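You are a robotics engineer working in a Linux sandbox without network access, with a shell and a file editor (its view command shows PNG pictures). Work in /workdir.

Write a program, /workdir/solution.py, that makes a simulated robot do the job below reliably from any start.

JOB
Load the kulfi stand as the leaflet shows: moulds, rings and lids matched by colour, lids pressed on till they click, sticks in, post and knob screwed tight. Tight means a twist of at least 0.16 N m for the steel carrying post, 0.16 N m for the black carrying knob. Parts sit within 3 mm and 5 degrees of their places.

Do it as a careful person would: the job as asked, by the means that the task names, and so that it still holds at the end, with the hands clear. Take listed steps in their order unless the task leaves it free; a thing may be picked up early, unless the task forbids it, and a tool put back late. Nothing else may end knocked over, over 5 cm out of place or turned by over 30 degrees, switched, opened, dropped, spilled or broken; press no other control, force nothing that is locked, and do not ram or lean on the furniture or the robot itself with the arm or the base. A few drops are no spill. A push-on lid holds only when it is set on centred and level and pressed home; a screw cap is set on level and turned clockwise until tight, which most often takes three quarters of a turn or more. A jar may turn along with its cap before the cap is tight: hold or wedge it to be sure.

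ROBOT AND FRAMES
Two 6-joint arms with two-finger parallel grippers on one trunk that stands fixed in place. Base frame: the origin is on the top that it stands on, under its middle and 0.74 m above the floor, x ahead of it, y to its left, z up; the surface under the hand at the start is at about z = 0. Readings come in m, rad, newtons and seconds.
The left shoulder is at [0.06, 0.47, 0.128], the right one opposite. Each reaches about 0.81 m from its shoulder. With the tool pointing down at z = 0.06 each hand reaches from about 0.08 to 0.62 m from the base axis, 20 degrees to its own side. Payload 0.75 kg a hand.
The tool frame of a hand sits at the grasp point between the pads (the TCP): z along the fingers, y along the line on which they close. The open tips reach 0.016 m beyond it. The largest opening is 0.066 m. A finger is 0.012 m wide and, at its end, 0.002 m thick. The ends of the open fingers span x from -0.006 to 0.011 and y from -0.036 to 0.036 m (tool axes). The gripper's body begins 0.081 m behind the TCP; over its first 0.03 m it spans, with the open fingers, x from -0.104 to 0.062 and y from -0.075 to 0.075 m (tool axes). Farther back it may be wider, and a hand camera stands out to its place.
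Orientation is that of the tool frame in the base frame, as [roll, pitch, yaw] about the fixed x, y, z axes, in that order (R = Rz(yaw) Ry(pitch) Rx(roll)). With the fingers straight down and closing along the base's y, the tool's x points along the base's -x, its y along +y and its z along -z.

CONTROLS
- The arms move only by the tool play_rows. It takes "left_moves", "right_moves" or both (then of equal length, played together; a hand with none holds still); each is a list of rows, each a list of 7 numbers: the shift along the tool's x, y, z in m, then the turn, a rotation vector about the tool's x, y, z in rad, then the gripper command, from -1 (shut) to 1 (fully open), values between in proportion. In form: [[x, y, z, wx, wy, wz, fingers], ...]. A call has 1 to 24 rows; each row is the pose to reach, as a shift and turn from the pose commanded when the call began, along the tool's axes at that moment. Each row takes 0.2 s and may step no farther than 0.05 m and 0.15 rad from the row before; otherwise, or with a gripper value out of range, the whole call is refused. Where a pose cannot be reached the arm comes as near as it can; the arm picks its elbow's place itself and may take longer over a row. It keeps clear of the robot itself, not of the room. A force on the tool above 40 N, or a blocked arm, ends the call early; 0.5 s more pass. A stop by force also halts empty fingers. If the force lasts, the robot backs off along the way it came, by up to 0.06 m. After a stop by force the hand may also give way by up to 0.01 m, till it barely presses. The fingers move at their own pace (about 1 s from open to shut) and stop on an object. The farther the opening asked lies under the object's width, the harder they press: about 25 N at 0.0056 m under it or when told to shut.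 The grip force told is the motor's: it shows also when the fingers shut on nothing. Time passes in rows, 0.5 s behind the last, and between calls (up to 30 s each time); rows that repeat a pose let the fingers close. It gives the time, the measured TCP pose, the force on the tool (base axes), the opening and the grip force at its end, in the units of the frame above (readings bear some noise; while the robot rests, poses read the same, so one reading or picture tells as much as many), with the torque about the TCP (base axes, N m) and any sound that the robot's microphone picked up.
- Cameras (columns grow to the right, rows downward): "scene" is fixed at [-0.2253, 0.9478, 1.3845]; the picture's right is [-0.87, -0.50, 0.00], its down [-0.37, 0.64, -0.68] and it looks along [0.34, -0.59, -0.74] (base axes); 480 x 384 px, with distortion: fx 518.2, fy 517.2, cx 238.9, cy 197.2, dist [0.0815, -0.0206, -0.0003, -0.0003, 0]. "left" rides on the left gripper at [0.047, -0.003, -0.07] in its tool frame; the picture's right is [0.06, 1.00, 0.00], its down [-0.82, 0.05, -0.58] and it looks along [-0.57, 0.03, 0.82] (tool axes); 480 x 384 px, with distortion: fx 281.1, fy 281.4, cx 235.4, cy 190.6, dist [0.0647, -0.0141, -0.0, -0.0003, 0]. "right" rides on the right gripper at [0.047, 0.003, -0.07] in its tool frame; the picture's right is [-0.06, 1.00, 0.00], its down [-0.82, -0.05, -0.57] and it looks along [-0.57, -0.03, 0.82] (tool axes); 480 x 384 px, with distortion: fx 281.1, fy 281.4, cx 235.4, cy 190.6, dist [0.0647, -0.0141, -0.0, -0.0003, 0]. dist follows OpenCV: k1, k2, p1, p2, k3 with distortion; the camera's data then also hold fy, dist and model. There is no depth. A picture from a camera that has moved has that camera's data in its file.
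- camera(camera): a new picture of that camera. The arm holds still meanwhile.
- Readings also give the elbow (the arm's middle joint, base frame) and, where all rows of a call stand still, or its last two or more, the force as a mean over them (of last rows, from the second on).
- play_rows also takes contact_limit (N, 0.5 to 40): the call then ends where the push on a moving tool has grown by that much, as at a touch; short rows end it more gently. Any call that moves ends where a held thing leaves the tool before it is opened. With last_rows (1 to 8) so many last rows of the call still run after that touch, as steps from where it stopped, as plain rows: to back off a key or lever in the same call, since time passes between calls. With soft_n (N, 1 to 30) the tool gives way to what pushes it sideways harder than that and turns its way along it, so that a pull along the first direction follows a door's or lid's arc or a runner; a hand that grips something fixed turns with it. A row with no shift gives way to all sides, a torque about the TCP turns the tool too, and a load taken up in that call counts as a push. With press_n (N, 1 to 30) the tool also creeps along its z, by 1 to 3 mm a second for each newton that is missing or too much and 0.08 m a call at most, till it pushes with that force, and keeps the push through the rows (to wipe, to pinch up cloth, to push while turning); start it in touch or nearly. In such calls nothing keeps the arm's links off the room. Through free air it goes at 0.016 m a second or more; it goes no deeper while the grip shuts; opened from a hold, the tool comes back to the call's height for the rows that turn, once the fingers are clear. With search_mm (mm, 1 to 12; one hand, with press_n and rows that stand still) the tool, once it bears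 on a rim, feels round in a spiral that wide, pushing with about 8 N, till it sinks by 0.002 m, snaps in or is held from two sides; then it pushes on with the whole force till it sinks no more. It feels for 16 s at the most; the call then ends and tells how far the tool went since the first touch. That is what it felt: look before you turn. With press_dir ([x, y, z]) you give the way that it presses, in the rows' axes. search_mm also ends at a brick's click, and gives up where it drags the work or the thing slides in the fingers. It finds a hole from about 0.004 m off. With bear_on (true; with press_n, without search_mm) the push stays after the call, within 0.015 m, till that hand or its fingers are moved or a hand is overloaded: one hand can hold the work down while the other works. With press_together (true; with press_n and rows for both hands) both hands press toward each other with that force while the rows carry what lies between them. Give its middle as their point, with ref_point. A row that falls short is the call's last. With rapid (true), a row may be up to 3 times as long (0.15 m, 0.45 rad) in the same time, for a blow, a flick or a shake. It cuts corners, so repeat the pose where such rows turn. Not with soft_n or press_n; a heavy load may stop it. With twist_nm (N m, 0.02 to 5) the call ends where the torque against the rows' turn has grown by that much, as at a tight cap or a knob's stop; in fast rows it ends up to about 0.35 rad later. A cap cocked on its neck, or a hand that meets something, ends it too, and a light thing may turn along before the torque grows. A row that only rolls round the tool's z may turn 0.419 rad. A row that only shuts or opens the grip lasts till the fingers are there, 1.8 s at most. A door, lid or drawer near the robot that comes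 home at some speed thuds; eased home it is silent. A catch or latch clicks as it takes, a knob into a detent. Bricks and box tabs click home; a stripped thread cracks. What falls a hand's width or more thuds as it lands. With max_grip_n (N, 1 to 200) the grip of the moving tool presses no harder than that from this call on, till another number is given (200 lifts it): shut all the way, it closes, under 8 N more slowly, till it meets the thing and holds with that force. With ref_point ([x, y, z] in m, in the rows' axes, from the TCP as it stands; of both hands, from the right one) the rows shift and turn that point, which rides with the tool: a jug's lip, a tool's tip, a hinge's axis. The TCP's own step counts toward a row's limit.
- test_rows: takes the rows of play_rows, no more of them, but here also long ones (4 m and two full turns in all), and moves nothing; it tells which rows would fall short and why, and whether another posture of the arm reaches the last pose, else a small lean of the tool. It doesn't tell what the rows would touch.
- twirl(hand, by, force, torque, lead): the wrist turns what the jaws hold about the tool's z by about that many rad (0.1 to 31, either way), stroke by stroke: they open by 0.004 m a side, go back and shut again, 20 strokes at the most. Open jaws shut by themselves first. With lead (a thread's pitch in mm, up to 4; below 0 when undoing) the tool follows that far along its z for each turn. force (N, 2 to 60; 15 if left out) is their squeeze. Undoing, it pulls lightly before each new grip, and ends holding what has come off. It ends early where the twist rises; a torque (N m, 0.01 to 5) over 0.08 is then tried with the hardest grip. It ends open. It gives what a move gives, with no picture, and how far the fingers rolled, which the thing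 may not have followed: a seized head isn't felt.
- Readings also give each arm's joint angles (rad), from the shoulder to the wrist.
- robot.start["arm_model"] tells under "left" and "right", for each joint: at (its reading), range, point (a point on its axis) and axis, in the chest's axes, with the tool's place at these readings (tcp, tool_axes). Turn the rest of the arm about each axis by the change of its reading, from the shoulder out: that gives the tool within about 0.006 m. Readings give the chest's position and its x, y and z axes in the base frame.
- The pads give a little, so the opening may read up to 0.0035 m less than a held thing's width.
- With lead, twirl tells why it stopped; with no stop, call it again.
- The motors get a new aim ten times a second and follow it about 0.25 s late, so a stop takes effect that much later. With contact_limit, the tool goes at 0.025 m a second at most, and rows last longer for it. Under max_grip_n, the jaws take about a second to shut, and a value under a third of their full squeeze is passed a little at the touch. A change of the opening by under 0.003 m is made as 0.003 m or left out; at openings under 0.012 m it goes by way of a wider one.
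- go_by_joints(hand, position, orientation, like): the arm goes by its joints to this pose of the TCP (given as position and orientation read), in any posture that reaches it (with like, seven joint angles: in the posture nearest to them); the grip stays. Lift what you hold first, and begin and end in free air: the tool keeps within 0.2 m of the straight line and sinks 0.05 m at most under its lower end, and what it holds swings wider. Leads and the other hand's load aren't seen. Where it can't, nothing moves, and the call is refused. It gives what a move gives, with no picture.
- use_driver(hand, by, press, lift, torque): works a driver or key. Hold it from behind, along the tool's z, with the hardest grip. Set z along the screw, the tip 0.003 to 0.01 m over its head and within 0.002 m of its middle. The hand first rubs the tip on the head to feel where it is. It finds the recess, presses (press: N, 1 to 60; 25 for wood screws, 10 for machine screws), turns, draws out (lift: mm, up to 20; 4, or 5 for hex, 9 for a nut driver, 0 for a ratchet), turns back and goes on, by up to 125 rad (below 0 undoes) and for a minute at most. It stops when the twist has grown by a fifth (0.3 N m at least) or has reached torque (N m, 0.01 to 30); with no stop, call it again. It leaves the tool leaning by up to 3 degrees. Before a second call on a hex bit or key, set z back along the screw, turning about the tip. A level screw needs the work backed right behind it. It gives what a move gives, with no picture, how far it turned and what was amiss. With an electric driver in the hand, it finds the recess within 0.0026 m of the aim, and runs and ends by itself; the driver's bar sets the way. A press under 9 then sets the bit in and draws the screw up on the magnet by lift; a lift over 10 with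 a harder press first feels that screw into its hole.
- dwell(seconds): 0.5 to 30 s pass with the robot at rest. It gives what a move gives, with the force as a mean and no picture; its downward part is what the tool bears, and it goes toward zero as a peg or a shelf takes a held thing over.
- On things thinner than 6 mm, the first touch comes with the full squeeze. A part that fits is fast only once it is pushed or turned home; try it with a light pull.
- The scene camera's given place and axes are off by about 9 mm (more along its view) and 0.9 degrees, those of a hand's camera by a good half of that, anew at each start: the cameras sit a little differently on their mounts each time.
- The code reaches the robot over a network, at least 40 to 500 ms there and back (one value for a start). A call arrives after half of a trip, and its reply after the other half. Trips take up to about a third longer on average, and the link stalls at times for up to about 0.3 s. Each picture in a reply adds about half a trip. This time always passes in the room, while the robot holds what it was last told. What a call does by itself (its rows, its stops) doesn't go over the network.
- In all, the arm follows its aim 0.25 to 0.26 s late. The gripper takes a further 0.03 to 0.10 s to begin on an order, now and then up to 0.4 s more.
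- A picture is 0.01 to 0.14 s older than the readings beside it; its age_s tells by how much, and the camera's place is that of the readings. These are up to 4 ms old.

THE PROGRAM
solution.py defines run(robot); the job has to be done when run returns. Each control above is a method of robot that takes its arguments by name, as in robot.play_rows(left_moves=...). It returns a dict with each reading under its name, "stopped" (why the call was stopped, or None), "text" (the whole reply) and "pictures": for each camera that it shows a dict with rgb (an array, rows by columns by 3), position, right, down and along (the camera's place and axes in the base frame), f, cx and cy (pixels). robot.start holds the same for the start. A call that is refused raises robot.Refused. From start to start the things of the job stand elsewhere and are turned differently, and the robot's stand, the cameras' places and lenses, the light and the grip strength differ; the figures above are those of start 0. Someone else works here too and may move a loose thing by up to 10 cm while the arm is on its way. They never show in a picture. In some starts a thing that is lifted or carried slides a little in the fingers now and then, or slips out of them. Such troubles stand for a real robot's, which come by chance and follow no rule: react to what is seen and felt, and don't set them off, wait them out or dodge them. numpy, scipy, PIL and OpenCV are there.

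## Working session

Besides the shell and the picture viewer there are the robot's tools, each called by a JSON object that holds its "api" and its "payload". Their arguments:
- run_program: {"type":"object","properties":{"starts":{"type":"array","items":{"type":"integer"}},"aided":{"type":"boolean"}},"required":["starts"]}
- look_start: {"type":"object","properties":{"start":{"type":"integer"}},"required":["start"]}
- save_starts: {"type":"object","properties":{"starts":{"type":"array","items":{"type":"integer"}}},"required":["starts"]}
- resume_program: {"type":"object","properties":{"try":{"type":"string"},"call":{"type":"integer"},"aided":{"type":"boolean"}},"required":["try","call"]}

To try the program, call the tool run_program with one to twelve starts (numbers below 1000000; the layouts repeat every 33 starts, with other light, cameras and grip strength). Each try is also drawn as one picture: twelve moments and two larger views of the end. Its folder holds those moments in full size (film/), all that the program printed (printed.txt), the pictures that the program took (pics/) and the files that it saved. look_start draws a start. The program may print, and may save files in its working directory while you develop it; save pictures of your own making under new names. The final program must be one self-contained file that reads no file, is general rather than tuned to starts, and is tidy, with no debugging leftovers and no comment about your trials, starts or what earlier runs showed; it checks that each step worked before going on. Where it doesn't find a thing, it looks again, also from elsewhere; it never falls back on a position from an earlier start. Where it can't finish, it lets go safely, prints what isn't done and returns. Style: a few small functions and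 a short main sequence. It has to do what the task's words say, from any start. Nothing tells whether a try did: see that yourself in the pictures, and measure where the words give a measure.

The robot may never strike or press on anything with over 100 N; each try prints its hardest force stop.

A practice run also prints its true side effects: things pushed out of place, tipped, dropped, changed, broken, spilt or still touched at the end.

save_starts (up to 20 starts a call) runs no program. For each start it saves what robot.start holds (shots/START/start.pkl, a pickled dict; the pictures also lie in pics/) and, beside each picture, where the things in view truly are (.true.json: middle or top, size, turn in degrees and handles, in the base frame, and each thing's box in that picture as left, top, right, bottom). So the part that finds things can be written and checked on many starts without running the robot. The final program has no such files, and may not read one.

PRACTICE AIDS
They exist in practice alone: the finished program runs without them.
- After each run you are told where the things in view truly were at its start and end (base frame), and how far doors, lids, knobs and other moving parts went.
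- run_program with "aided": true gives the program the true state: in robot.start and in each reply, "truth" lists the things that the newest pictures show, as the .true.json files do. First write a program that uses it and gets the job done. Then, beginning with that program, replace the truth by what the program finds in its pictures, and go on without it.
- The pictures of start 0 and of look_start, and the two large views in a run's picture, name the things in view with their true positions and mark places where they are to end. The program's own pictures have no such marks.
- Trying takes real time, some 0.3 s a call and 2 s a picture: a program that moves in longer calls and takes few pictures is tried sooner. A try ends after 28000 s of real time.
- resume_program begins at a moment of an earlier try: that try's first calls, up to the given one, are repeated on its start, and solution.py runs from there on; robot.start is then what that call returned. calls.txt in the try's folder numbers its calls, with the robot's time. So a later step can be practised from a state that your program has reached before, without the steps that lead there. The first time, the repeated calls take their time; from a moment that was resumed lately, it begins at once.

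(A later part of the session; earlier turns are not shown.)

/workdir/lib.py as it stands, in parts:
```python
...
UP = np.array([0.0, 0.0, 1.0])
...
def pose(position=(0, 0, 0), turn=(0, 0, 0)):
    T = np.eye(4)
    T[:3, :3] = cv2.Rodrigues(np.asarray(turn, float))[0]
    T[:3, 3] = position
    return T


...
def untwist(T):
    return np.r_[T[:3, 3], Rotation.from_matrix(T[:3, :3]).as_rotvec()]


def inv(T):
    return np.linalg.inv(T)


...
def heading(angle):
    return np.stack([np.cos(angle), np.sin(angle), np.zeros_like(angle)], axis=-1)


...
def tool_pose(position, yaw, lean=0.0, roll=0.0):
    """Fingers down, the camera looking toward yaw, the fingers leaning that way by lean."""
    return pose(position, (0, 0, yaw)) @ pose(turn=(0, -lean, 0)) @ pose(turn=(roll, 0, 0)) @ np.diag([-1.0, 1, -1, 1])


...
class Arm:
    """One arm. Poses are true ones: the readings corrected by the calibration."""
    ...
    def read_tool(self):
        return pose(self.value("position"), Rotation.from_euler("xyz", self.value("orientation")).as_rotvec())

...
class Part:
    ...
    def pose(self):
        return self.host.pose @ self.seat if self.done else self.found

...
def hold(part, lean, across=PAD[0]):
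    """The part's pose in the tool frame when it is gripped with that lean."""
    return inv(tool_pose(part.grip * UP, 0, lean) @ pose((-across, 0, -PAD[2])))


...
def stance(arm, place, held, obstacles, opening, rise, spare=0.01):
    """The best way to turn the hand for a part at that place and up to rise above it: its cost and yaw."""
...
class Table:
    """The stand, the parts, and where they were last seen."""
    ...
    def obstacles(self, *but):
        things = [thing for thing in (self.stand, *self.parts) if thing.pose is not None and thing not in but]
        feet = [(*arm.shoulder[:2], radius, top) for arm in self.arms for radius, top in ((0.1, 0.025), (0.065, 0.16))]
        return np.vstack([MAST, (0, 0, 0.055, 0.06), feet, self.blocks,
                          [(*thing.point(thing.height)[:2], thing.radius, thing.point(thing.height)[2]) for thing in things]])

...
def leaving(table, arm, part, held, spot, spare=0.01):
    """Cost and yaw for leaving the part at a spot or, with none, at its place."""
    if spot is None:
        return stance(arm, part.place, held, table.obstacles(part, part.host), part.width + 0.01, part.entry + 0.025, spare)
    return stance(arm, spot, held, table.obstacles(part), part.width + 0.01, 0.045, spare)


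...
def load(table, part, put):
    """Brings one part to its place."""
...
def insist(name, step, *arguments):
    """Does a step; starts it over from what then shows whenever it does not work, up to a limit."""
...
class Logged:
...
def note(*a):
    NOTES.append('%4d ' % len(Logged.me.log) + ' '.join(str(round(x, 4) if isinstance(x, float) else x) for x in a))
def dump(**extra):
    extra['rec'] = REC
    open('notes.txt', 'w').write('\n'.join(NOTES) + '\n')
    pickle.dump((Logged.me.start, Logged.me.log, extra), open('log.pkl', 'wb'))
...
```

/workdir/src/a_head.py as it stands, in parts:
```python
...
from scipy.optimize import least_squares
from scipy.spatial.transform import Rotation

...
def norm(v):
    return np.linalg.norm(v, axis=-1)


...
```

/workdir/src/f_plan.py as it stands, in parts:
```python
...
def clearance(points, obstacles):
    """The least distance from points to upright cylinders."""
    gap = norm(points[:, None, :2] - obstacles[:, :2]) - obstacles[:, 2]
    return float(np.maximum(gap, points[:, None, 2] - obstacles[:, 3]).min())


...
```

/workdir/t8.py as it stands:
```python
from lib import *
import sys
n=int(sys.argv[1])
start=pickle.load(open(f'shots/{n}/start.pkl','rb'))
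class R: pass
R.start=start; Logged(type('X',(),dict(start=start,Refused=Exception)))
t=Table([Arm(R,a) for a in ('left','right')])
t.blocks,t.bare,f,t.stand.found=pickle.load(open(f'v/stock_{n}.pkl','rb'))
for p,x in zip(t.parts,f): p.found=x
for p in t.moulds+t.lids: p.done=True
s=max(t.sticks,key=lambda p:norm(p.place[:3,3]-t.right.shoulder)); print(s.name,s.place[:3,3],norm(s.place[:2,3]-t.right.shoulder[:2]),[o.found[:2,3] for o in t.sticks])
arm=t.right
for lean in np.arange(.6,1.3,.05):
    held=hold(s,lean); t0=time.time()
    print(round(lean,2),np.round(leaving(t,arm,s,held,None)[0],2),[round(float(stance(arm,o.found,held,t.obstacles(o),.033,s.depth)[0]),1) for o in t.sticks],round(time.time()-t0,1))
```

```bash
cd /workdir; python3 - <<'E'
def sub(f,a,b,n=1):
    s=open(f).read(); assert s.count(a)==n,(f,a,s.count(a)); open(f,'w').write(s.replace(a,b))
sub('src/f_plan.py','''    gap = norm(points[:, None, :2] - obstacles[:, :2]) - obstacles[:, 2]
    return float(np.maximum(gap, points[:, None, 2] - obstacles[:, 3]).min())
''','''    gap = cdist(points[:, :2], obstacles[:, :2]) - obstacles[:, 2]
    return float(np.maximum(gap, points[:, None, 2] - obstacles[:, 3]).min())
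''')
sub('src/a_head.py','from scipy.spatial.transform','from scipy.spatial.distance import cdist\nfrom scipy.spatial.transform')
E
./build.sh ex/full.py; python3 t8.py 12 | head -8;  V=1 T=150 python3 mock.py 12 2>&1 | tail -n +14 | head -30
```

```text
blue mould's stick [0.312  0.1702 0.0572] 0.687961167848831 [array([ 0.418, -0.153]), array([ 0.436, -0.102]), array([ 0.472, -0.177]), array([ 0.397, -0.204]), array([ 0.454, -0.228]), array([ 0.49 , -0.126])]
0.6 inf [0.3, 0.3, 0.2, 0.0, 0.1, 0.2] 0.5
0.65 inf [0.3, 0.3, 0.2, 0.1, 0.1, 0.2] 0.5
0.7 inf [0.3, 0.3, 0.3, 0.1, 0.1, 0.3] 0.7
0.75 inf [0.3, 0.3, 0.3, 0.1, 0.1, 0.5] 0.7
0.8 0.0 [0.3, 0.3, 0.3, 0.1, 0.1, 0.7] 0.7
0.85 0.0 [0.3, 0.3, 0.3, 0.1, 0.1, 0.7] 0.7
0.9 0.0 [0.3, 0.3, 0.3, 0.1, 0.1, 0.8] 0.8
red lid 0.27000000000000063 right 0.2000000000000006 False
blue mould's stick 2.6750000000000007 left 0.6499999999999999 False
green mould's stick 4.19 right 0.8 False
orange mould's stick 2.2000000000000015 right 0.6000000000000001 False
yellow mould's stick 1.725000000000001 right 0.5499999999999999 False
purple mould's stick 0.15000000000000083 right 0.29999999999999977 False
red mould's stick 0.15000000000000083 right 0.29999999999999977 False
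post 7.993605777301126e-16 left 0.0 False
Timeout (0:02:30)!
Thread 0x00007f31e2147780 (most recent call first):
  File "sol", line 925 in stance
  File "sol", line 1153 in plan
  File "sol", line 1162 in route
  File "/workdir/mock.py", line 74 in route
  File "sol", line 1243 in fetch
  File "sol", line 1398 in load
  File "/workdir/mock.py", line 68 in g
  File "sol", line 1520 in insist
  File "sol", line 1535 in load_stand
  File "sol", line 1552 in run
  File "/workdir/mock.py", line 82 in trial
  File "/workdir/mock.py", line 85 in <module>
```

```bash
cd /workdir; cat > t8.py <<'E'
from lib import *
import sys
n=int(sys.argv[1])
start=pickle.load(open(f'shots/{n}/start.pkl','rb'))
class R: pass
R.start=start; Logged(type('X',(),dict(start=start,Refused=Exception)))
t=Table([Arm(R,a) for a in ('left','right')])
t.blocks,t.bare,f,t.stand.found=pickle.load(open(f'v/stock_{n}.pkl','rb'))
for p,x in zip(t.parts,f): p.found=x
for p in t.parts[:-1]: p.done=True
s=t.knob; arm=t.left; print(s.found[:3,3],norm(s.found[:2,3]-arm.shoulder[:2]))
o=t.obstacles(s); d=norm(o[:,:2]-s.found[:2,3])-o[:,2]; print(o[np.argsort(d)[:4]],np.sort(d)[:4])
for lean in np.arange(0,.5,.05):
    held=hold(s,lean); t0=time.time()
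    print(round(lean,2),np.round(leaving(t,arm,s,held,None)[0],2),stance(arm,s.found,held,t.obstacles(s),.0535,s.depth),round(time.time()-t0,1))
E
python3 t8.py 12; grep "survey left" runs/027*/notes.txt | sed "s/.*'pos'//" | head -20
```

```text
[0.199 0.486 0.   ] 0.1400057855947393
[[0.0599 0.4701 0.1    0.025 ]
 [0.232  0.426  0.01   0.032 ]
 [0.244  0.426  0.01   0.032 ]
 [0.232  0.414  0.01   0.032 ]] [0.04   0.0585 0.065  0.0692]
0.0 0.0 (inf, None) 0.0
0.05 0.0 (inf, None) 0.0
0.1 0.0 (inf, None) 0.0
0.15 0.0 (inf, None) 0.0
0.2 0.0 (inf, None) 0.0
0.25 0.0 (inf, None) 0.0
0.3 0.0 (inf, None) 0.0
0.35 0.0 (inf, None) 0.0
0.4 0.0 (inf, None) 0.0
0.45 0.0 (inf, None) 0.0
, [0.502, 0.451]), ('kno', [0.397, 0.499])]
, [0.553, 0.451]), ('kno', [0.298, 0.415])]
, [0.385, 0.52]), ('kno', [0.199, 0.487])]
, [0.469, 0.346]), ('kno', [0.277, 0.427])]
, [0.493, 0.334]), ('kno', [0.361, 0.409])]
, [0.541, 0.454]), ('kno', [0.4, 0.4])]
, [0.43, 0.397]), ('kno', [0.136, 0.331])]
, [0.481, 0.346]), ('kno', [0.427, 0.427])]
, [0.439, 0.352]), ('kno', [0.193, 0.34])]
runs/027_start123/notes.txt: 728 survey left [('kno', [-0.071, 0.106])]
, [0.559, 0.412]), ('kno', [0.31, 0.463])]
, [0.541, 0.331]), ('kno', [0.421, 0.43])]
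, [0.466, 0.361]), ('kno', [0.214, 0.409])]
```

```bash
cd /workdir; cat > ex/stock.py <<'E'

def run(robot):
    robot = Logged(robot)
    table = Table([Arm(robot, n) for n in ('left', 'right')])
    insist('stand', calibrate, table); insist('table', table.survey)
    pickle.dump((table.blocks,table.bare,[p.found for p in table.parts],table.stand.found),open('stock.pkl','wb'))
    arm = table.left; T0 = arm.read_tool()
    for z, bearing in ((0.019, 0), (0.019, -1.4), (0.085, -0.7)):
        for lean in (-0.45, -0.3, -0.15, 0, 0.15):
          for back in (0, 0.06):
            rs = np.arange(0.2, 0.08, -0.006)
            rows = [[*untwist(inv(T0) @ tool_pose(arm.shoulder * [1, 1, 0] + r * heading(np.array(bearing * 1.0)) + z * UP, bearing, lean) @ pose((0, 0, -back))).tolist(), 1.0] for r in rs]
            note('probe', z, bearing, lean, back, robot.r.test_rows(left_moves=rows)['text'][:200])
    dump(errors=[a.errors for a in table.arms])
E
cat lib.py ex/stock.py > solution.py; python3 -c "
have={12,15,16,17,21,22,24,28,3,30,31,9}
print([198+i for i in range(33) if i not in have])"
```

```text
[198, 199, 200, 202, 203, 204, 205, 206, 208, 209, 211, 212, 216, 217, 218, 221, 223, 224, 225, 227, 230]
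```

{"api": "run_program", "payload": {"starts": [198,199,200,202,203,204,205,206,208,209,211]}}

```text
start 198: the program ran to its end; ended at 153 s after 113 calls; force stops 0; side effects: none; picture: runs/029_start198/film.png
truly, at the start (base frame, m): kulfi stand middle [0.343, -0.012, 0.034], turned -90.0 degrees; red kulfi mould middle [0.413, 0.149, 0.054], turned -88.0 degrees; kulfi stick middle [0.489, -0.252, 0.051], turned -113.0 degrees; yellow kulfi mould middle [0.333, 0.28, 0.048], turned 24.0 degrees; kulfi stick middle [0.468, -0.302, 0.051], turned -113.0 degrees; green kulfi mould middle [0.488, 0.152, 0.054], turned -88.0 degrees; kulfi stick middle [0.446, -0.353, 0.051], turned -113.0 degrees; blue kulfi mould middle [0.167, 0.2, 0.048], turned -6.0 degrees; kulfi stick middle [0.544, -0.275, 0.051], turned -113.0 degrees; orange kulfi mould middle [0.41, 0.229, 0.054], turned -88.0 degrees; kulfi stick middle [0.523, -0.326, 0.051], turned -113.0 degrees; purple kulfi mould middle [0.485, 0.232, 0.054], turned -88.0 degrees; kulfi stick middle [0.501, -0.376, 0.051], turned -113.0 degrees; red mould lid middle [0.348, -0.324, 0.007], turned -21.0 degrees; yellow mould lid middle [0.221, -0.396, 0.007], turned -75.0 degrees; green mould lid middle [0.109, -0.129, 0.007], turned -42.0 degrees
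truly, at the end (base frame, m): kulfi stand middle [0.343, -0.012, 0.034], turned -90.0 degrees; red kulfi mould middle [0.413, 0.149, 0.054], turned -88.0 degrees; yellow kulfi mould middle [0.333, 0.28, 0.048], turned 24.0 degrees; kulfi stick middle [0.468, -0.302, 0.051], turned -113.0 degrees; green kulfi mould middle [0.488, 0.152, 0.054], turned -88.0 degrees; kulfi stick middle [0.446, -0.353, 0.051], turned -113.0 degrees; blue kulfi mould middle [0.167, 0.2, 0.048], turned -6.0 degrees; kulfi stick middle [0.544, -0.275, 0.051], turned -113.0 degrees; orange kulfi mould middle [0.41, 0.229, 0.054], turned -88.0 degrees; kulfi stick middle [0.523, -0.326, 0.051], turned -113.0 degrees; purple kulfi mould middle [0.485, 0.232, 0.054], turned -88.0 degrees; kulfi stick middle [0.501, -0.376, 0.051], turned -113.0 degrees; red mould lid middle [0.348, -0.324, 0.007], turned -21.0 degrees; yellow mould lid middle [0.221, -0.396, 0.007], turned -75.0 degrees; green mould lid middle [0.109, -0.129, 0.007], turned -42.0 degrees; blue mould lid middle [0.335, -0.412, 0.007], turned -13.0 degrees

start 199: the program ran to its end; ended at 180 s after 113 calls; force stops 0; side effects: none; picture: runs/029_start199/film.png
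truly, at the start (base frame, m): kulfi stand middle [0.378, 0.005, 0.034], turned -95.0 degrees; red kulfi mould middle [0.327, 0.181, 0.054], turned -91.0 degrees; kulfi stick middle [0.387, -0.19, 0.051], turned -80.0 degrees; yellow kulfi mould middle [0.11, 0.292, 0.048], turned 72.0 degrees; kulfi stick middle [0.396, -0.244, 0.051], turned -80.0 degrees; green kulfi mould middle [0.402, 0.18, 0.054], turned -91.0 degrees; kulfi stick middle [0.405, -0.299, 0.051], turned -80.0 degrees; blue kulfi mould middle [0.206, 0.06, 0.048], turned -62.0 degrees; kulfi stick middle [0.446, -0.18, 0.051], turned -80.0 degrees; orange kulfi mould middle [0.329, 0.261, 0.054], turned -91.0 degrees; kulfi stick middle [0.455, -0.234, 0.051], turned -80.0 degrees; purple kulfi mould middle [0.404, 0.26, 0.054], turned -91.0 degrees; kulfi stick middle [0.465, -0.289, 0.051], turned -80.0 degrees; red mould lid middle [0.297, -0.247, 0.007], turned -90.0 degrees; yellow mould lid middle [0.196, -0.325, 0.007], turned 61.0 degrees; green mould lid middle [0.103, -0.032, 0.007], turned -79.0 degrees
truly, at the end (base frame, m): kulfi stand middle [0.378, 0.005, 0.034], turned -95.0 degrees; red kulfi mould middle [0.327, 0.181, 0.054], turned -91.0 degrees; kulfi stick middle [0.387, -0.19, 0.051], turned -80.0 degrees; yellow kulfi mould middle [0.11, 0.292, 0.048], turned 72.0 degrees; kulfi stick middle [0.396, -0.244, 0.051], turned -80.0 degrees; green kulfi mould middle [0.402, 0.18, 0.054], turned -91.0 degrees; kulfi stick middle [0.405, -0.299, 0.051], turned -80.0 degrees; blue kulfi mould middle [0.206, 0.06, 0.048], turned -62.0 degrees; kulfi stick middle [0.446, -0.18, 0.051], turned -80.0 degrees; orange kulfi mould middle [0.329, 0.261, 0.054], turned -91.0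 degrees; kulfi stick middle [0.455, -0.234, 0.051], turned -80.0 degrees; purple kulfi mould middle [0.404, 0.26, 0.054], turned -91.0 degrees; kulfi stick middle [0.465, -0.289, 0.051], turned -80.0 degrees; red mould lid middle [0.297, -0.247, 0.007], turned -90.0 degrees; yellow mould lid middle [0.196, -0.325, 0.007], turned 61.0 degrees; green mould lid middle [0.103, -0.032, 0.007], turned -79.0 degrees

start 200: the program ran to its end; ended at 158 s after 113 calls; force stops 0; side effects: none; picture: runs/029_start200/film.png
truly, at the start (base frame, m): kulfi stand middle [0.343, 0.055, 0.034], turned 0.0 degrees; red kulfi mould middle [0.417, 0.229, 0.054], turned -98.0 degrees; kulfi stick middle [0.462, -0.106, 0.051], turned -102.0 degrees; yellow kulfi mould middle [0.232, 0.382, 0.048], turned -167.0 degrees; kulfi stick middle [0.451, -0.16, 0.051], turned -102.0 degrees; green kulfi mould middle [0.491, 0.217, 0.054], turned -98.0 degrees; kulfi stick middle [0.44, -0.214, 0.051], turned -102.0 degrees; blue kulfi mould middle [0.218, 0.24, 0.048], turned -105.0 degrees; kulfi stick middle [0.52, -0.119, 0.051], turned -102.0 degrees; orange kulfi mould middle [0.25, 0.309, 0.048], turned -152.0 degrees; kulfi stick middle [0.509, -0.172, 0.051], turned -102.0 degrees; purple kulfi mould middle [0.503, 0.297, 0.054], turned -98.0 degrees; kulfi stick middle [0.498, -0.226, 0.051], turned -102.0 degrees; red mould lid middle [0.268, -0.226, 0.007], turned -60.0 degrees; yellow mould lid middle [0.161, -0.317, 0.007], turned 148.0 degrees; green mould lid middle [0.17, -0.092, 0.007], turned 168.0 degrees
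truly, at the end (base frame, m): kulfi stand middle [0.343, 0.055, 0.034], turned 0.0 degrees; red kulfi mould middle [0.417, 0.229, 0.054], turned -98.0 degrees; kulfi stick middle [0.462, -0.106, 0.051], turned -102.0 degrees; yellow kulfi mould middle [0.232, 0.382, 0.048], turned -167.0 degrees; kulfi stick middle [0.451, -0.16, 0.051], turned -102.0 degrees; green kulfi mould middle [0.491, 0.217, 0.054], turned -98.0 degrees; kulfi stick middle [0.44, -0.214, 0.051], turned -102.0 degrees; blue kulfi mould middle [0.218, 0.24, 0.048], turned -105.0 degrees; kulfi stick middle [0.52, -0.119, 0.051], turned -102.0 degrees; orange kulfi mould middle [0.25, 0.309, 0.048], turned -152.0 degrees; kulfi stick middle [0.509, -0.172, 0.051], turned -102.0 degrees; purple kulfi mould middle [0.503, 0.297, 0.054], turned -98.0 degrees; kulfi stick middle [0.498, -0.226, 0.051], turned -102.0 degrees; red mould lid middle [0.268, -0.226, 0.007], turned -60.0 degrees; yellow mould lid middle [0.161, -0.317, 0.007], turned 148.0 degrees; green mould lid middle [0.17, -0.092, 0.007], turned 168.0 degrees

start 202: the program ran to its end; ended at 179 s after 113 calls; force stops 0; side effects: none; picture: runs/029_start202/film.png
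truly, at the start (base frame, m): kulfi stand middle [0.279, 0.042, 0.034], turned 179.0 degrees; red kulfi mould middle [0.31, 0.251, 0.054], turned -102.0 degrees; kulfi stick middle [0.362, -0.154, 0.051], turned -87.0 degrees; yellow kulfi mould middle [0.019, 0.29, 0.048], turned -106.0 degrees; kulfi stick middle [0.365, -0.209, 0.051], turned -87.0 degrees; green kulfi mould middle [0.384, 0.235, 0.054], turned -102.0 degrees; kulfi stick middle [0.368, -0.264, 0.051], turned -87.0 degrees; blue kulfi mould middle [0.107, 0.216, 0.048], turned -56.0 degrees; kulfi stick middle [0.421, -0.151, 0.051], turned -87.0 degrees; orange kulfi mould middle [0.327, 0.329, 0.054], turned -102.0 degrees; kulfi stick middle [0.424, -0.206, 0.051], turned -87.0 degrees; purple kulfi mould middle [0.401, 0.313, 0.054], turned -102.0 degrees; kulfi stick middle [0.427, -0.261, 0.051], turned -87.0 degrees; red mould lid middle [0.241, -0.224, 0.007], turned -96.0 degrees; yellow mould lid middle [0.029, -0.168, 0.007], turned 152.0 degrees; green mould lid middle [0.142, -0.115, 0.007], turned -107.0 degrees
truly, at the end (base frame, m): kulfi stand middle [0.279, 0.042, 0.034], turned 179.0 degrees; kulfi stick middle [0.362, -0.154, 0.051], turned -87.0 degrees; yellow kulfi mould middle [0.019, 0.29, 0.048], turned -106.0 degrees; kulfi stick middle [0.365, -0.209, 0.051], turned -87.0 degrees; green kulfi mould middle [0.384, 0.235, 0.054], turned -102.0 degrees; kulfi stick middle [0.368, -0.264, 0.051], turned -87.0 degrees; blue kulfi mould middle [0.107, 0.216, 0.048], turned -56.0 degrees; kulfi stick middle [0.421, -0.151, 0.051], turned -87.0 degrees; orange kulfi mould middle [0.327, 0.329, 0.054], turned -102.0 degrees; kulfi stick middle [0.424, -0.206, 0.051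], turned -87.0 degrees; purple kulfi mould middle [0.401, 0.313, 0.054], turned -102.0 degrees; kulfi stick middle [0.427, -0.261, 0.051], turned -87.0 degrees; red mould lid middle [0.241, -0.224, 0.007], turned -96.0 degrees; yellow mould lid middle [0.029, -0.168, 0.007], turned 152.0 degrees; green mould lid middle [0.142, -0.115, 0.007], turned -107.0 degrees; blue mould lid middle [0.128, -0.328, 0.007], turned -13.0 degrees

start 203: the program ran to its end; ended at 177 s after 113 calls; force stops 0; side effects: none; picture: runs/029_start203/film.png
truly, at the start (base frame, m): kulfi stand middle [0.318, 0.027, 0.034], turned -91.0 degrees; red kulfi mould middle [0.382, 0.204, 0.054], turned -93.0 degrees; kulfi stick middle [0.451, -0.119, 0.051], turned -89.0 degrees; yellow kulfi mould middle [0.137, 0.21, 0.048], turned 45.0 degrees; kulfi stick middle [0.452, -0.174, 0.051], turned -89.0 degrees; green kulfi mould middle [0.457, 0.201, 0.054], turned -93.0 degrees; kulfi stick middle [0.454, -0.229, 0.051], turned -89.0 degrees; blue kulfi mould middle [0.215, 0.251, 0.048], turned -144.0 degrees; kulfi stick middle [0.511, -0.117, 0.051], turned -89.0 degrees; orange kulfi mould middle [0.386, 0.284, 0.054], turned -93.0 degrees; kulfi stick middle [0.512, -0.172, 0.051], turned -89.0 degrees; purple kulfi mould middle [0.461, 0.281, 0.054], turned -93.0 degrees; kulfi stick middle [0.514, -0.227, 0.051], turned -89.0 degrees; red mould lid middle [0.327, -0.203, 0.007], turned -117.0 degrees; yellow mould lid middle [0.116, -0.291, 0.007], turned 166.0 degrees; green mould lid middle [0.152, -0.087, 0.007], turned 163.0 degrees
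truly, at the end (base frame, m): kulfi stand middle [0.318, 0.027, 0.034], turned -91.0 degrees; red kulfi mould middle [0.382, 0.204, 0.054], turned -93.0 degrees; yellow kulfi mould middle [0.137, 0.21, 0.048], turned 45.0 degrees; kulfi stick middle [0.452, -0.174, 0.051], turned -89.0 degrees; green kulfi mould middle [0.457, 0.201, 0.054], turned -93.0 degrees; kulfi stick middle [0.454, -0.229, 0.051], turned -89.0 degrees; blue kulfi mould middle [0.215, 0.251, 0.048], turned -144.0 degrees; orange kulfi mould middle [0.386, 0.284, 0.054], turned -93.0 degrees; kulfi stick middle [0.512, -0.172, 0.051], turned -89.0 degrees; purple kulfi mould middle [0.461, 0.281, 0.054], turned -93.0 degrees; kulfi stick middle [0.514, -0.227, 0.051], turned -89.0 degrees; red mould lid middle [0.327, -0.203, 0.007], turned -117.0 degrees; yellow mould lid middle [0.116, -0.291, 0.007], turned 166.0 degrees; green mould lid middle [0.152, -0.087, 0.007], turned 163.0 degrees; blue mould lid middle [0.351, -0.332, 0.007], turned -166.0 degrees; orange mould lid middle [0.375, -0.124, 0.007], turned -77.0 degrees

start 204: the program ran to its end; ended at 175 s after 113 calls; force stops 0; side effects: none; picture: runs/029_start204/film.png
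truly, at the start (base frame, m): kulfi stand middle [0.247, -0.032, 0.034], turned -107.0 degrees; red kulfi mould middle [0.285, 0.154, 0.054], turned -86.0 degrees; kulfi stick middle [0.341, -0.233, 0.051], turned -70.0 degrees; yellow kulfi mould middle [0.127, 0.311, 0.048], turned 2.0 degrees; kulfi stick middle [0.359, -0.285, 0.051], turned -70.0 degrees; green kulfi mould middle [0.36, 0.159, 0.054], turned -86.0 degrees; kulfi stick middle [0.378, -0.337, 0.051], turned -70.0 degrees; blue kulfi mould middle [0.076, 0.063, 0.048], turned -164.0 degrees; kulfi stick middle [0.397, -0.213, 0.051], turned -70.0 degrees; orange kulfi mould middle [0.28, 0.234, 0.054], turned -86.0 degrees; kulfi stick middle [0.416, -0.265, 0.051], turned -70.0 degrees; purple kulfi mould middle [0.355, 0.239, 0.054], turned -86.0 degrees; kulfi stick middle [0.435, -0.316, 0.051], turned -70.0 degrees; red mould lid middle [0.271, -0.34, 0.007], turned 180.0 degrees; yellow mould lid middle [0.016, -0.222, 0.007], turned 69.0 degrees; green mould lid middle [0.065, -0.135, 0.007], turned 84.0 degrees
truly, at the end (base frame, m): kulfi stand middle [0.247, -0.032, 0.034], turned -107.0 degrees; red kulfi mould middle [0.285, 0.154, 0.054], turned -86.0 degrees; kulfi stick middle [0.341, -0.233, 0.051], turned -70.0 degrees; yellow kulfi mould middle [0.127, 0.311, 0.048], turned 2.0 degrees; kulfi stick middle [0.359, -0.285, 0.051], turned -70.0 degrees; green kulfi mould middle [0.36, 0.159, 0.054], turned -86.0 degrees; kulfi stick middle [0.378, -0.337, 0.051], turned -70.0 degrees; blue kulfi mould middle [0.076, 0.063, 0.048], turned -164.0 degrees; kulfi stick middle [0.397, -0.213, 0.051], turned -70.0 degrees; orange kulfi mould middle [0.28, 0.234, 0.054], turned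 -86.0 degrees; kulfi stick middle [0.416, -0.265, 0.051], turned -70.0 degrees; purple kulfi mould middle [0.355, 0.239, 0.054], turned -86.0 degrees; kulfi stick middle [0.435, -0.316, 0.051], turned -70.0 degrees; red mould lid middle [0.271, -0.34, 0.007], turned 180.0 degrees; yellow mould lid middle [0.016, -0.222, 0.007], turned 69.0 degrees; green mould lid middle [0.065, -0.135, 0.007], turned 84.0 degrees

start 205: the program ran to its end; ended at 174 s after 113 calls; force stops 0; side effects: none; picture: runs/029_start205/film.png
truly, at the start (base frame, m): kulfi stand middle [0.234, -0.012, 0.034], turned -94.0 degrees; red kulfi mould middle [0.245, 0.206, 0.054], turned -95.0 degrees; kulfi stick middle [0.337, -0.208, 0.051], turned -104.0 degrees; yellow kulfi mould middle [-0.046, 0.156, 0.048], turned 32.0 degrees; kulfi stick middle [0.324, -0.261, 0.051], turned -104.0 degrees; green kulfi mould middle [0.32, 0.199, 0.054], turned -95.0 degrees; kulfi stick middle [0.311, -0.315, 0.051], turned -104.0 degrees; blue kulfi mould middle [0.085, 0.064, 0.048], turned -142.0 degrees; kulfi stick middle [0.395, -0.223, 0.051], turned -104.0 degrees; orange kulfi mould middle [0.252, 0.286, 0.054], turned -95.0 degrees; kulfi stick middle [0.382, -0.276, 0.051], turned -104.0 degrees; purple kulfi mould middle [0.327, 0.279, 0.054], turned -95.0 degrees; kulfi stick middle [0.369, -0.329, 0.051], turned -104.0 degrees; red mould lid middle [0.207, -0.256, 0.007], turned -15.0 degrees; yellow mould lid middle [-0.053, -0.324, 0.007], turned -64.0 degrees; green mould lid middle [-0.003, -0.135, 0.007], turned 143.0 degrees
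truly, at the end (base frame, m): kulfi stand middle [0.234, -0.012, 0.034], turned -94.0 degrees; red kulfi mould middle [0.245, 0.206, 0.054], turned -95.0 degrees; kulfi stick middle [0.337, -0.208, 0.051], turned -104.0 degrees; yellow kulfi mould middle [-0.046, 0.156, 0.048], turned 32.0 degrees; kulfi stick middle [0.324, -0.261, 0.051], turned -104.0 degrees; green kulfi mould middle [0.32, 0.199, 0.054], turned -95.0 degrees; kulfi stick middle [0.311, -0.315, 0.051], turned -104.0 degrees; blue kulfi mould middle [0.085, 0.064, 0.048], turned -142.0 degrees; kulfi stick middle [0.395, -0.223, 0.051], turned -104.0 degrees; orange kulfi mould middle [0.252, 0.286, 0.054], turned -95.0 degrees; kulfi stick middle [0.382, -0.276, 0.051], turned -104.0 degrees; purple kulfi mould middle [0.327, 0.279, 0.054], turned -95.0 degrees; kulfi stick middle [0.369, -0.329, 0.051], turned -104.0 degrees; red mould lid middle [0.207, -0.256, 0.007], turned -15.0 degrees; yellow mould lid middle [-0.053, -0.324, 0.007], turned -64.0 degrees; green mould lid middle [-0.003, -0.135, 0.007], turned 143.0 degrees

start 206: the program ran to its end; ended at 189 s after 113 calls; force stops 0; side effects: none; picture: runs/029_start206/film.png
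truly, at the start (base frame, m): kulfi stand middle [0.352, 0.05, 0.034], turned -169.0 degrees; red kulfi mould middle [0.452, 0.253, 0.054], turned -84.0 degrees; kulfi stick middle [0.454, -0.139, 0.051], turned -102.0 degrees; yellow kulfi mould middle [0.28, 0.333, 0.048], turned -139.0 degrees; kulfi stick middle [0.443, -0.193, 0.051], turned -102.0 degrees; green kulfi mould middle [0.527, 0.261, 0.054], turned -84.0 degrees; kulfi stick middle [0.433, -0.247, 0.051], turned -102.0 degrees; blue kulfi mould middle [0.177, 0.082, 0.048], turned -166.0 degrees; kulfi stick middle [0.513, -0.151, 0.051], turned -102.0 degrees; orange kulfi mould middle [0.445, 0.333, 0.054], turned -84.0 degrees; kulfi stick middle [0.502, -0.205, 0.051], turned -102.0 degrees; purple kulfi mould middle [0.519, 0.34, 0.054], turned -84.0 degrees; kulfi stick middle [0.491, -0.259, 0.051], turned -102.0 degrees; red mould lid middle [0.355, -0.236, 0.007], turned -68.0 degrees; yellow mould lid middle [0.264, -0.287, 0.007], turned 130.0 degrees; green mould lid middle [0.173, 0.01, 0.007], turned -79.0 degrees
truly, at the end (base frame, m): kulfi stand middle [0.352, 0.05, 0.034], turned -169.0 degrees; red kulfi mould middle [0.452, 0.253, 0.054], turned -84.0 degrees; kulfi stick middle [0.454, -0.139, 0.051], turned -102.0 degrees; yellow kulfi mould middle [0.28, 0.333, 0.048], turned -139.0 degrees; kulfi stick middle [0.443, -0.193, 0.051], turned -102.0 degrees; green kulfi mould middle [0.527, 0.261, 0.054], turned -84.0 degrees; kulfi stick middle [0.433, -0.247, 0.051], turned -102.0 degrees; blue kulfi mould middle [0.177, 0.082, 0.048], turned -166.0 degrees; kulfi stick middle [0.513, -0.151, 0.051], turned -102.0 degrees; kulfi stick middle [0.502, -0.205, 0.051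], turned -102.0 degrees; purple kulfi mould middle [0.519, 0.34, 0.054], turned -84.0 degrees; kulfi stick middle [0.491, -0.259, 0.051], turned -102.0 degrees; red mould lid middle [0.355, -0.236, 0.007], turned -68.0 degrees; yellow mould lid middle [0.264, -0.287, 0.007], turned 130.0 degrees; green mould lid middle [0.173, 0.01, 0.007], turned -79.0 degrees; blue mould lid middle [0.429, -0.377, 0.007], turned -45.0 degrees

start 208: the program ran to its end; ended at 156 s after 113 calls; force stops 0; side effects: none; picture: runs/029_start208/film.png
truly, at the start (base frame, m): kulfi stand middle [0.396, 0.027, 0.034], turned -91.0 degrees; red kulfi mould middle [0.25, 0.122, 0.048], turned 49.0 degrees; kulfi stick middle [0.418, -0.133, 0.051], turned -88.0 degrees; yellow kulfi mould middle [0.21, 0.33, 0.048], turned 108.0 degrees; kulfi stick middle [0.42, -0.188, 0.051], turned -88.0 degrees; green kulfi mould middle [0.445, 0.245, 0.054], turned -90.0 degrees; kulfi stick middle [0.422, -0.243, 0.051], turned -88.0 degrees; blue kulfi mould middle [0.161, 0.124, 0.048], turned -150.0 degrees; kulfi stick middle [0.478, -0.131, 0.051], turned -88.0 degrees; orange kulfi mould middle [0.37, 0.325, 0.054], turned -90.0 degrees; kulfi stick middle [0.48, -0.186, 0.051], turned -88.0 degrees; purple kulfi mould middle [0.445, 0.325, 0.054], turned -90.0 degrees; kulfi stick middle [0.482, -0.241, 0.051], turned -88.0 degrees; red mould lid middle [0.295, -0.232, 0.007], turned -89.0 degrees; yellow mould lid middle [0.193, -0.324, 0.007], turned 78.0 degrees; green mould lid middle [0.116, 0.01, 0.007], turned 154.0 degrees
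truly, at the end (base frame, m): kulfi stand middle [0.396, 0.027, 0.034], turned -91.0 degrees; red kulfi mould middle [0.25, 0.122, 0.048], turned 49.0 degrees; kulfi stick middle [0.418, -0.133, 0.051], turned -88.0 degrees; yellow kulfi mould middle [0.21, 0.33, 0.048], turned 108.0 degrees; kulfi stick middle [0.42, -0.188, 0.051], turned -88.0 degrees; green kulfi mould middle [0.445, 0.245, 0.054], turned -90.0 degrees; kulfi stick middle [0.422, -0.243, 0.051], turned -88.0 degrees; blue kulfi mould middle [0.161, 0.124, 0.048], turned -150.0 degrees; kulfi stick middle [0.478, -0.131, 0.051], turned -88.0 degrees; kulfi stick middle [0.48, -0.186, 0.051], turned -88.0 degrees; purple kulfi mould middle [0.445, 0.325, 0.054], turned -90.0 degrees; kulfi stick middle [0.482, -0.241, 0.051], turned -88.0 degrees; red mould lid middle [0.295, -0.232, 0.007], turned -89.0 degrees; yellow mould lid middle [0.193, -0.324, 0.007], turned 78.0 degrees; green mould lid middle [0.116, 0.01, 0.007], turned 154.0 degrees; blue mould lid middle [0.403, -0.318, 0.007], turned -50.0 degrees

start 209: the program ran to its end; ended at 157 s after 113 calls; force stops 0; side effects: none; picture: runs/029_start209/film.png
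truly, at the start (base frame, m): kulfi stand middle [0.295, -0.011, 0.034], turned -82.0 degrees; red kulfi mould middle [0.272, 0.137, 0.048], turned 175.0 degrees; kulfi stick middle [0.441, -0.165, 0.051], turned -90.0 degrees; yellow kulfi mould middle [0.189, 0.301, 0.048], turned 8.0 degrees; kulfi stick middle [0.442, -0.22, 0.051], turned -90.0 degrees; green kulfi mould middle [0.395, 0.195, 0.054], turned -90.0 degrees; kulfi stick middle [0.442, -0.275, 0.051], turned -90.0 degrees; blue kulfi mould middle [0.082, 0.059, 0.048], turned -69.0 degrees; kulfi stick middle [0.501, -0.164, 0.051], turned -90.0 degrees; orange kulfi mould middle [0.32, 0.275, 0.054], turned -90.0 degrees; kulfi stick middle [0.502, -0.219, 0.051], turned -90.0 degrees; purple kulfi mould middle [0.395, 0.275, 0.054], turned -90.0 degrees; kulfi stick middle [0.502, -0.274, 0.051], turned -90.0 degrees; red mould lid middle [0.365, -0.289, 0.007], turned -6.0 degrees; yellow mould lid middle [0.304, -0.472, 0.007], turned 17.0 degrees; green mould lid middle [0.125, -0.15, 0.007], turned 96.0 degrees
truly, at the end (base frame, m): kulfi stand middle [0.295, -0.011, 0.034], turned -82.0 degrees; red kulfi mould middle [0.272, 0.137, 0.048], turned 175.0 degrees; kulfi stick middle [0.441, -0.165, 0.051], turned -90.0 degrees; yellow kulfi mould middle [0.189, 0.301, 0.048], turned 8.0 degrees; kulfi stick middle [0.442, -0.22, 0.051], turned -90.0 degrees; green kulfi mould middle [0.395, 0.195, 0.054], turned -90.0 degrees; blue kulfi mould middle [0.082, 0.059, 0.048], turned -69.0 degrees; kulfi stick middle [0.501, -0.164, 0.051], turned -90.0 degrees; orange kulfi mould middle [0.32, 0.275, 0.054], turned -90.0 degrees; kulfi stick middle [0.502, -0.219, 0.051], turned -90.0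 degrees; purple kulfi mould middle [0.395, 0.275, 0.054], turned -90.0 degrees; kulfi stick middle [0.502, -0.274, 0.051], turned -90.0 degrees; yellow mould lid middle [0.304, -0.472, 0.007], turned 17.0 degrees; green mould lid middle [0.125, -0.15, 0.007], turned 96.0 degrees; blue mould lid middle [0.261, -0.322, 0.007], turned 90.0 degrees; orange mould lid middle [0.309, -0.201, 0.007], turned -64.0 degrees

start 211: the program ran to its end; ended at 200 s after 113 calls; force stops 0; side effects: none; picture: runs/029_start211/film.png
truly, at the start (base frame, m): kulfi stand middle [0.39, 0.074, 0.034], turned 175.0 degrees; red kulfi mould middle [0.444, 0.24, 0.054], turned -91.0 degrees; kulfi stick middle [0.477, -0.111, 0.051], turned -91.0 degrees; yellow kulfi mould middle [0.252, 0.349, 0.048], turned -131.0 degrees; kulfi stick middle [0.476, -0.166, 0.051], turned -91.0 degrees; green kulfi mould middle [0.519, 0.238, 0.054], turned -91.0 degrees; kulfi stick middle [0.475, -0.221, 0.051], turned -91.0 degrees; blue kulfi mould middle [0.183, 0.131, 0.048], turned -161.0 degrees; kulfi stick middle [0.537, -0.112, 0.051], turned -91.0 degrees; kulfi stick middle [0.536, -0.167, 0.051], turned -91.0 degrees; purple kulfi mould middle [0.521, 0.318, 0.054], turned -91.0 degrees; kulfi stick middle [0.535, -0.222, 0.051], turned -91.0 degrees; red mould lid middle [0.34, -0.215, 0.007], turned -82.0 degrees; yellow mould lid middle [0.329, -0.333, 0.007], turned 27.0 degrees; green mould lid middle [0.225, 0.001, 0.007], turned -18.0 degrees; blue mould lid middle [0.477, -0.317, 0.007], turned 160.0 degrees
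truly, at the end (base frame, m): kulfi stand middle [0.39, 0.074, 0.034], turned 175.0 degrees; red kulfi mould middle [0.444, 0.24, 0.054], turned -91.0 degrees; kulfi stick middle [0.477, -0.111, 0.051], turned -91.0 degrees; yellow kulfi mould middle [0.252, 0.349, 0.048], turned -131.0 degrees; kulfi stick middle [0.476, -0.166, 0.051], turned -91.0 degrees; green kulfi mould middle [0.519, 0.238, 0.054], turned -91.0 degrees; kulfi stick middle [0.475, -0.221, 0.051], turned -91.0 degrees; blue kulfi mould middle [0.183, 0.131, 0.048], turned -161.0 degrees; kulfi stick middle [0.537, -0.112, 0.051], turned -91.0 degrees; orange kulfi mould middle [0.446, 0.32, 0.054], turned -91.0 degrees; kulfi stick middle [0.536, -0.167, 0.051], turned -91.0 degrees; purple kulfi mould middle [0.521, 0.318, 0.054], turned -91.0 degrees; kulfi stick middle [0.535, -0.222, 0.051], turned -91.0 degrees; red mould lid middle [0.34, -0.215, 0.007], turned -82.0 degrees; yellow mould lid middle [0.329, -0.333, 0.007], turned 27.0 degrees; green mould lid middle [0.225, 0.001, 0.007], turned -18.0 degrees
```

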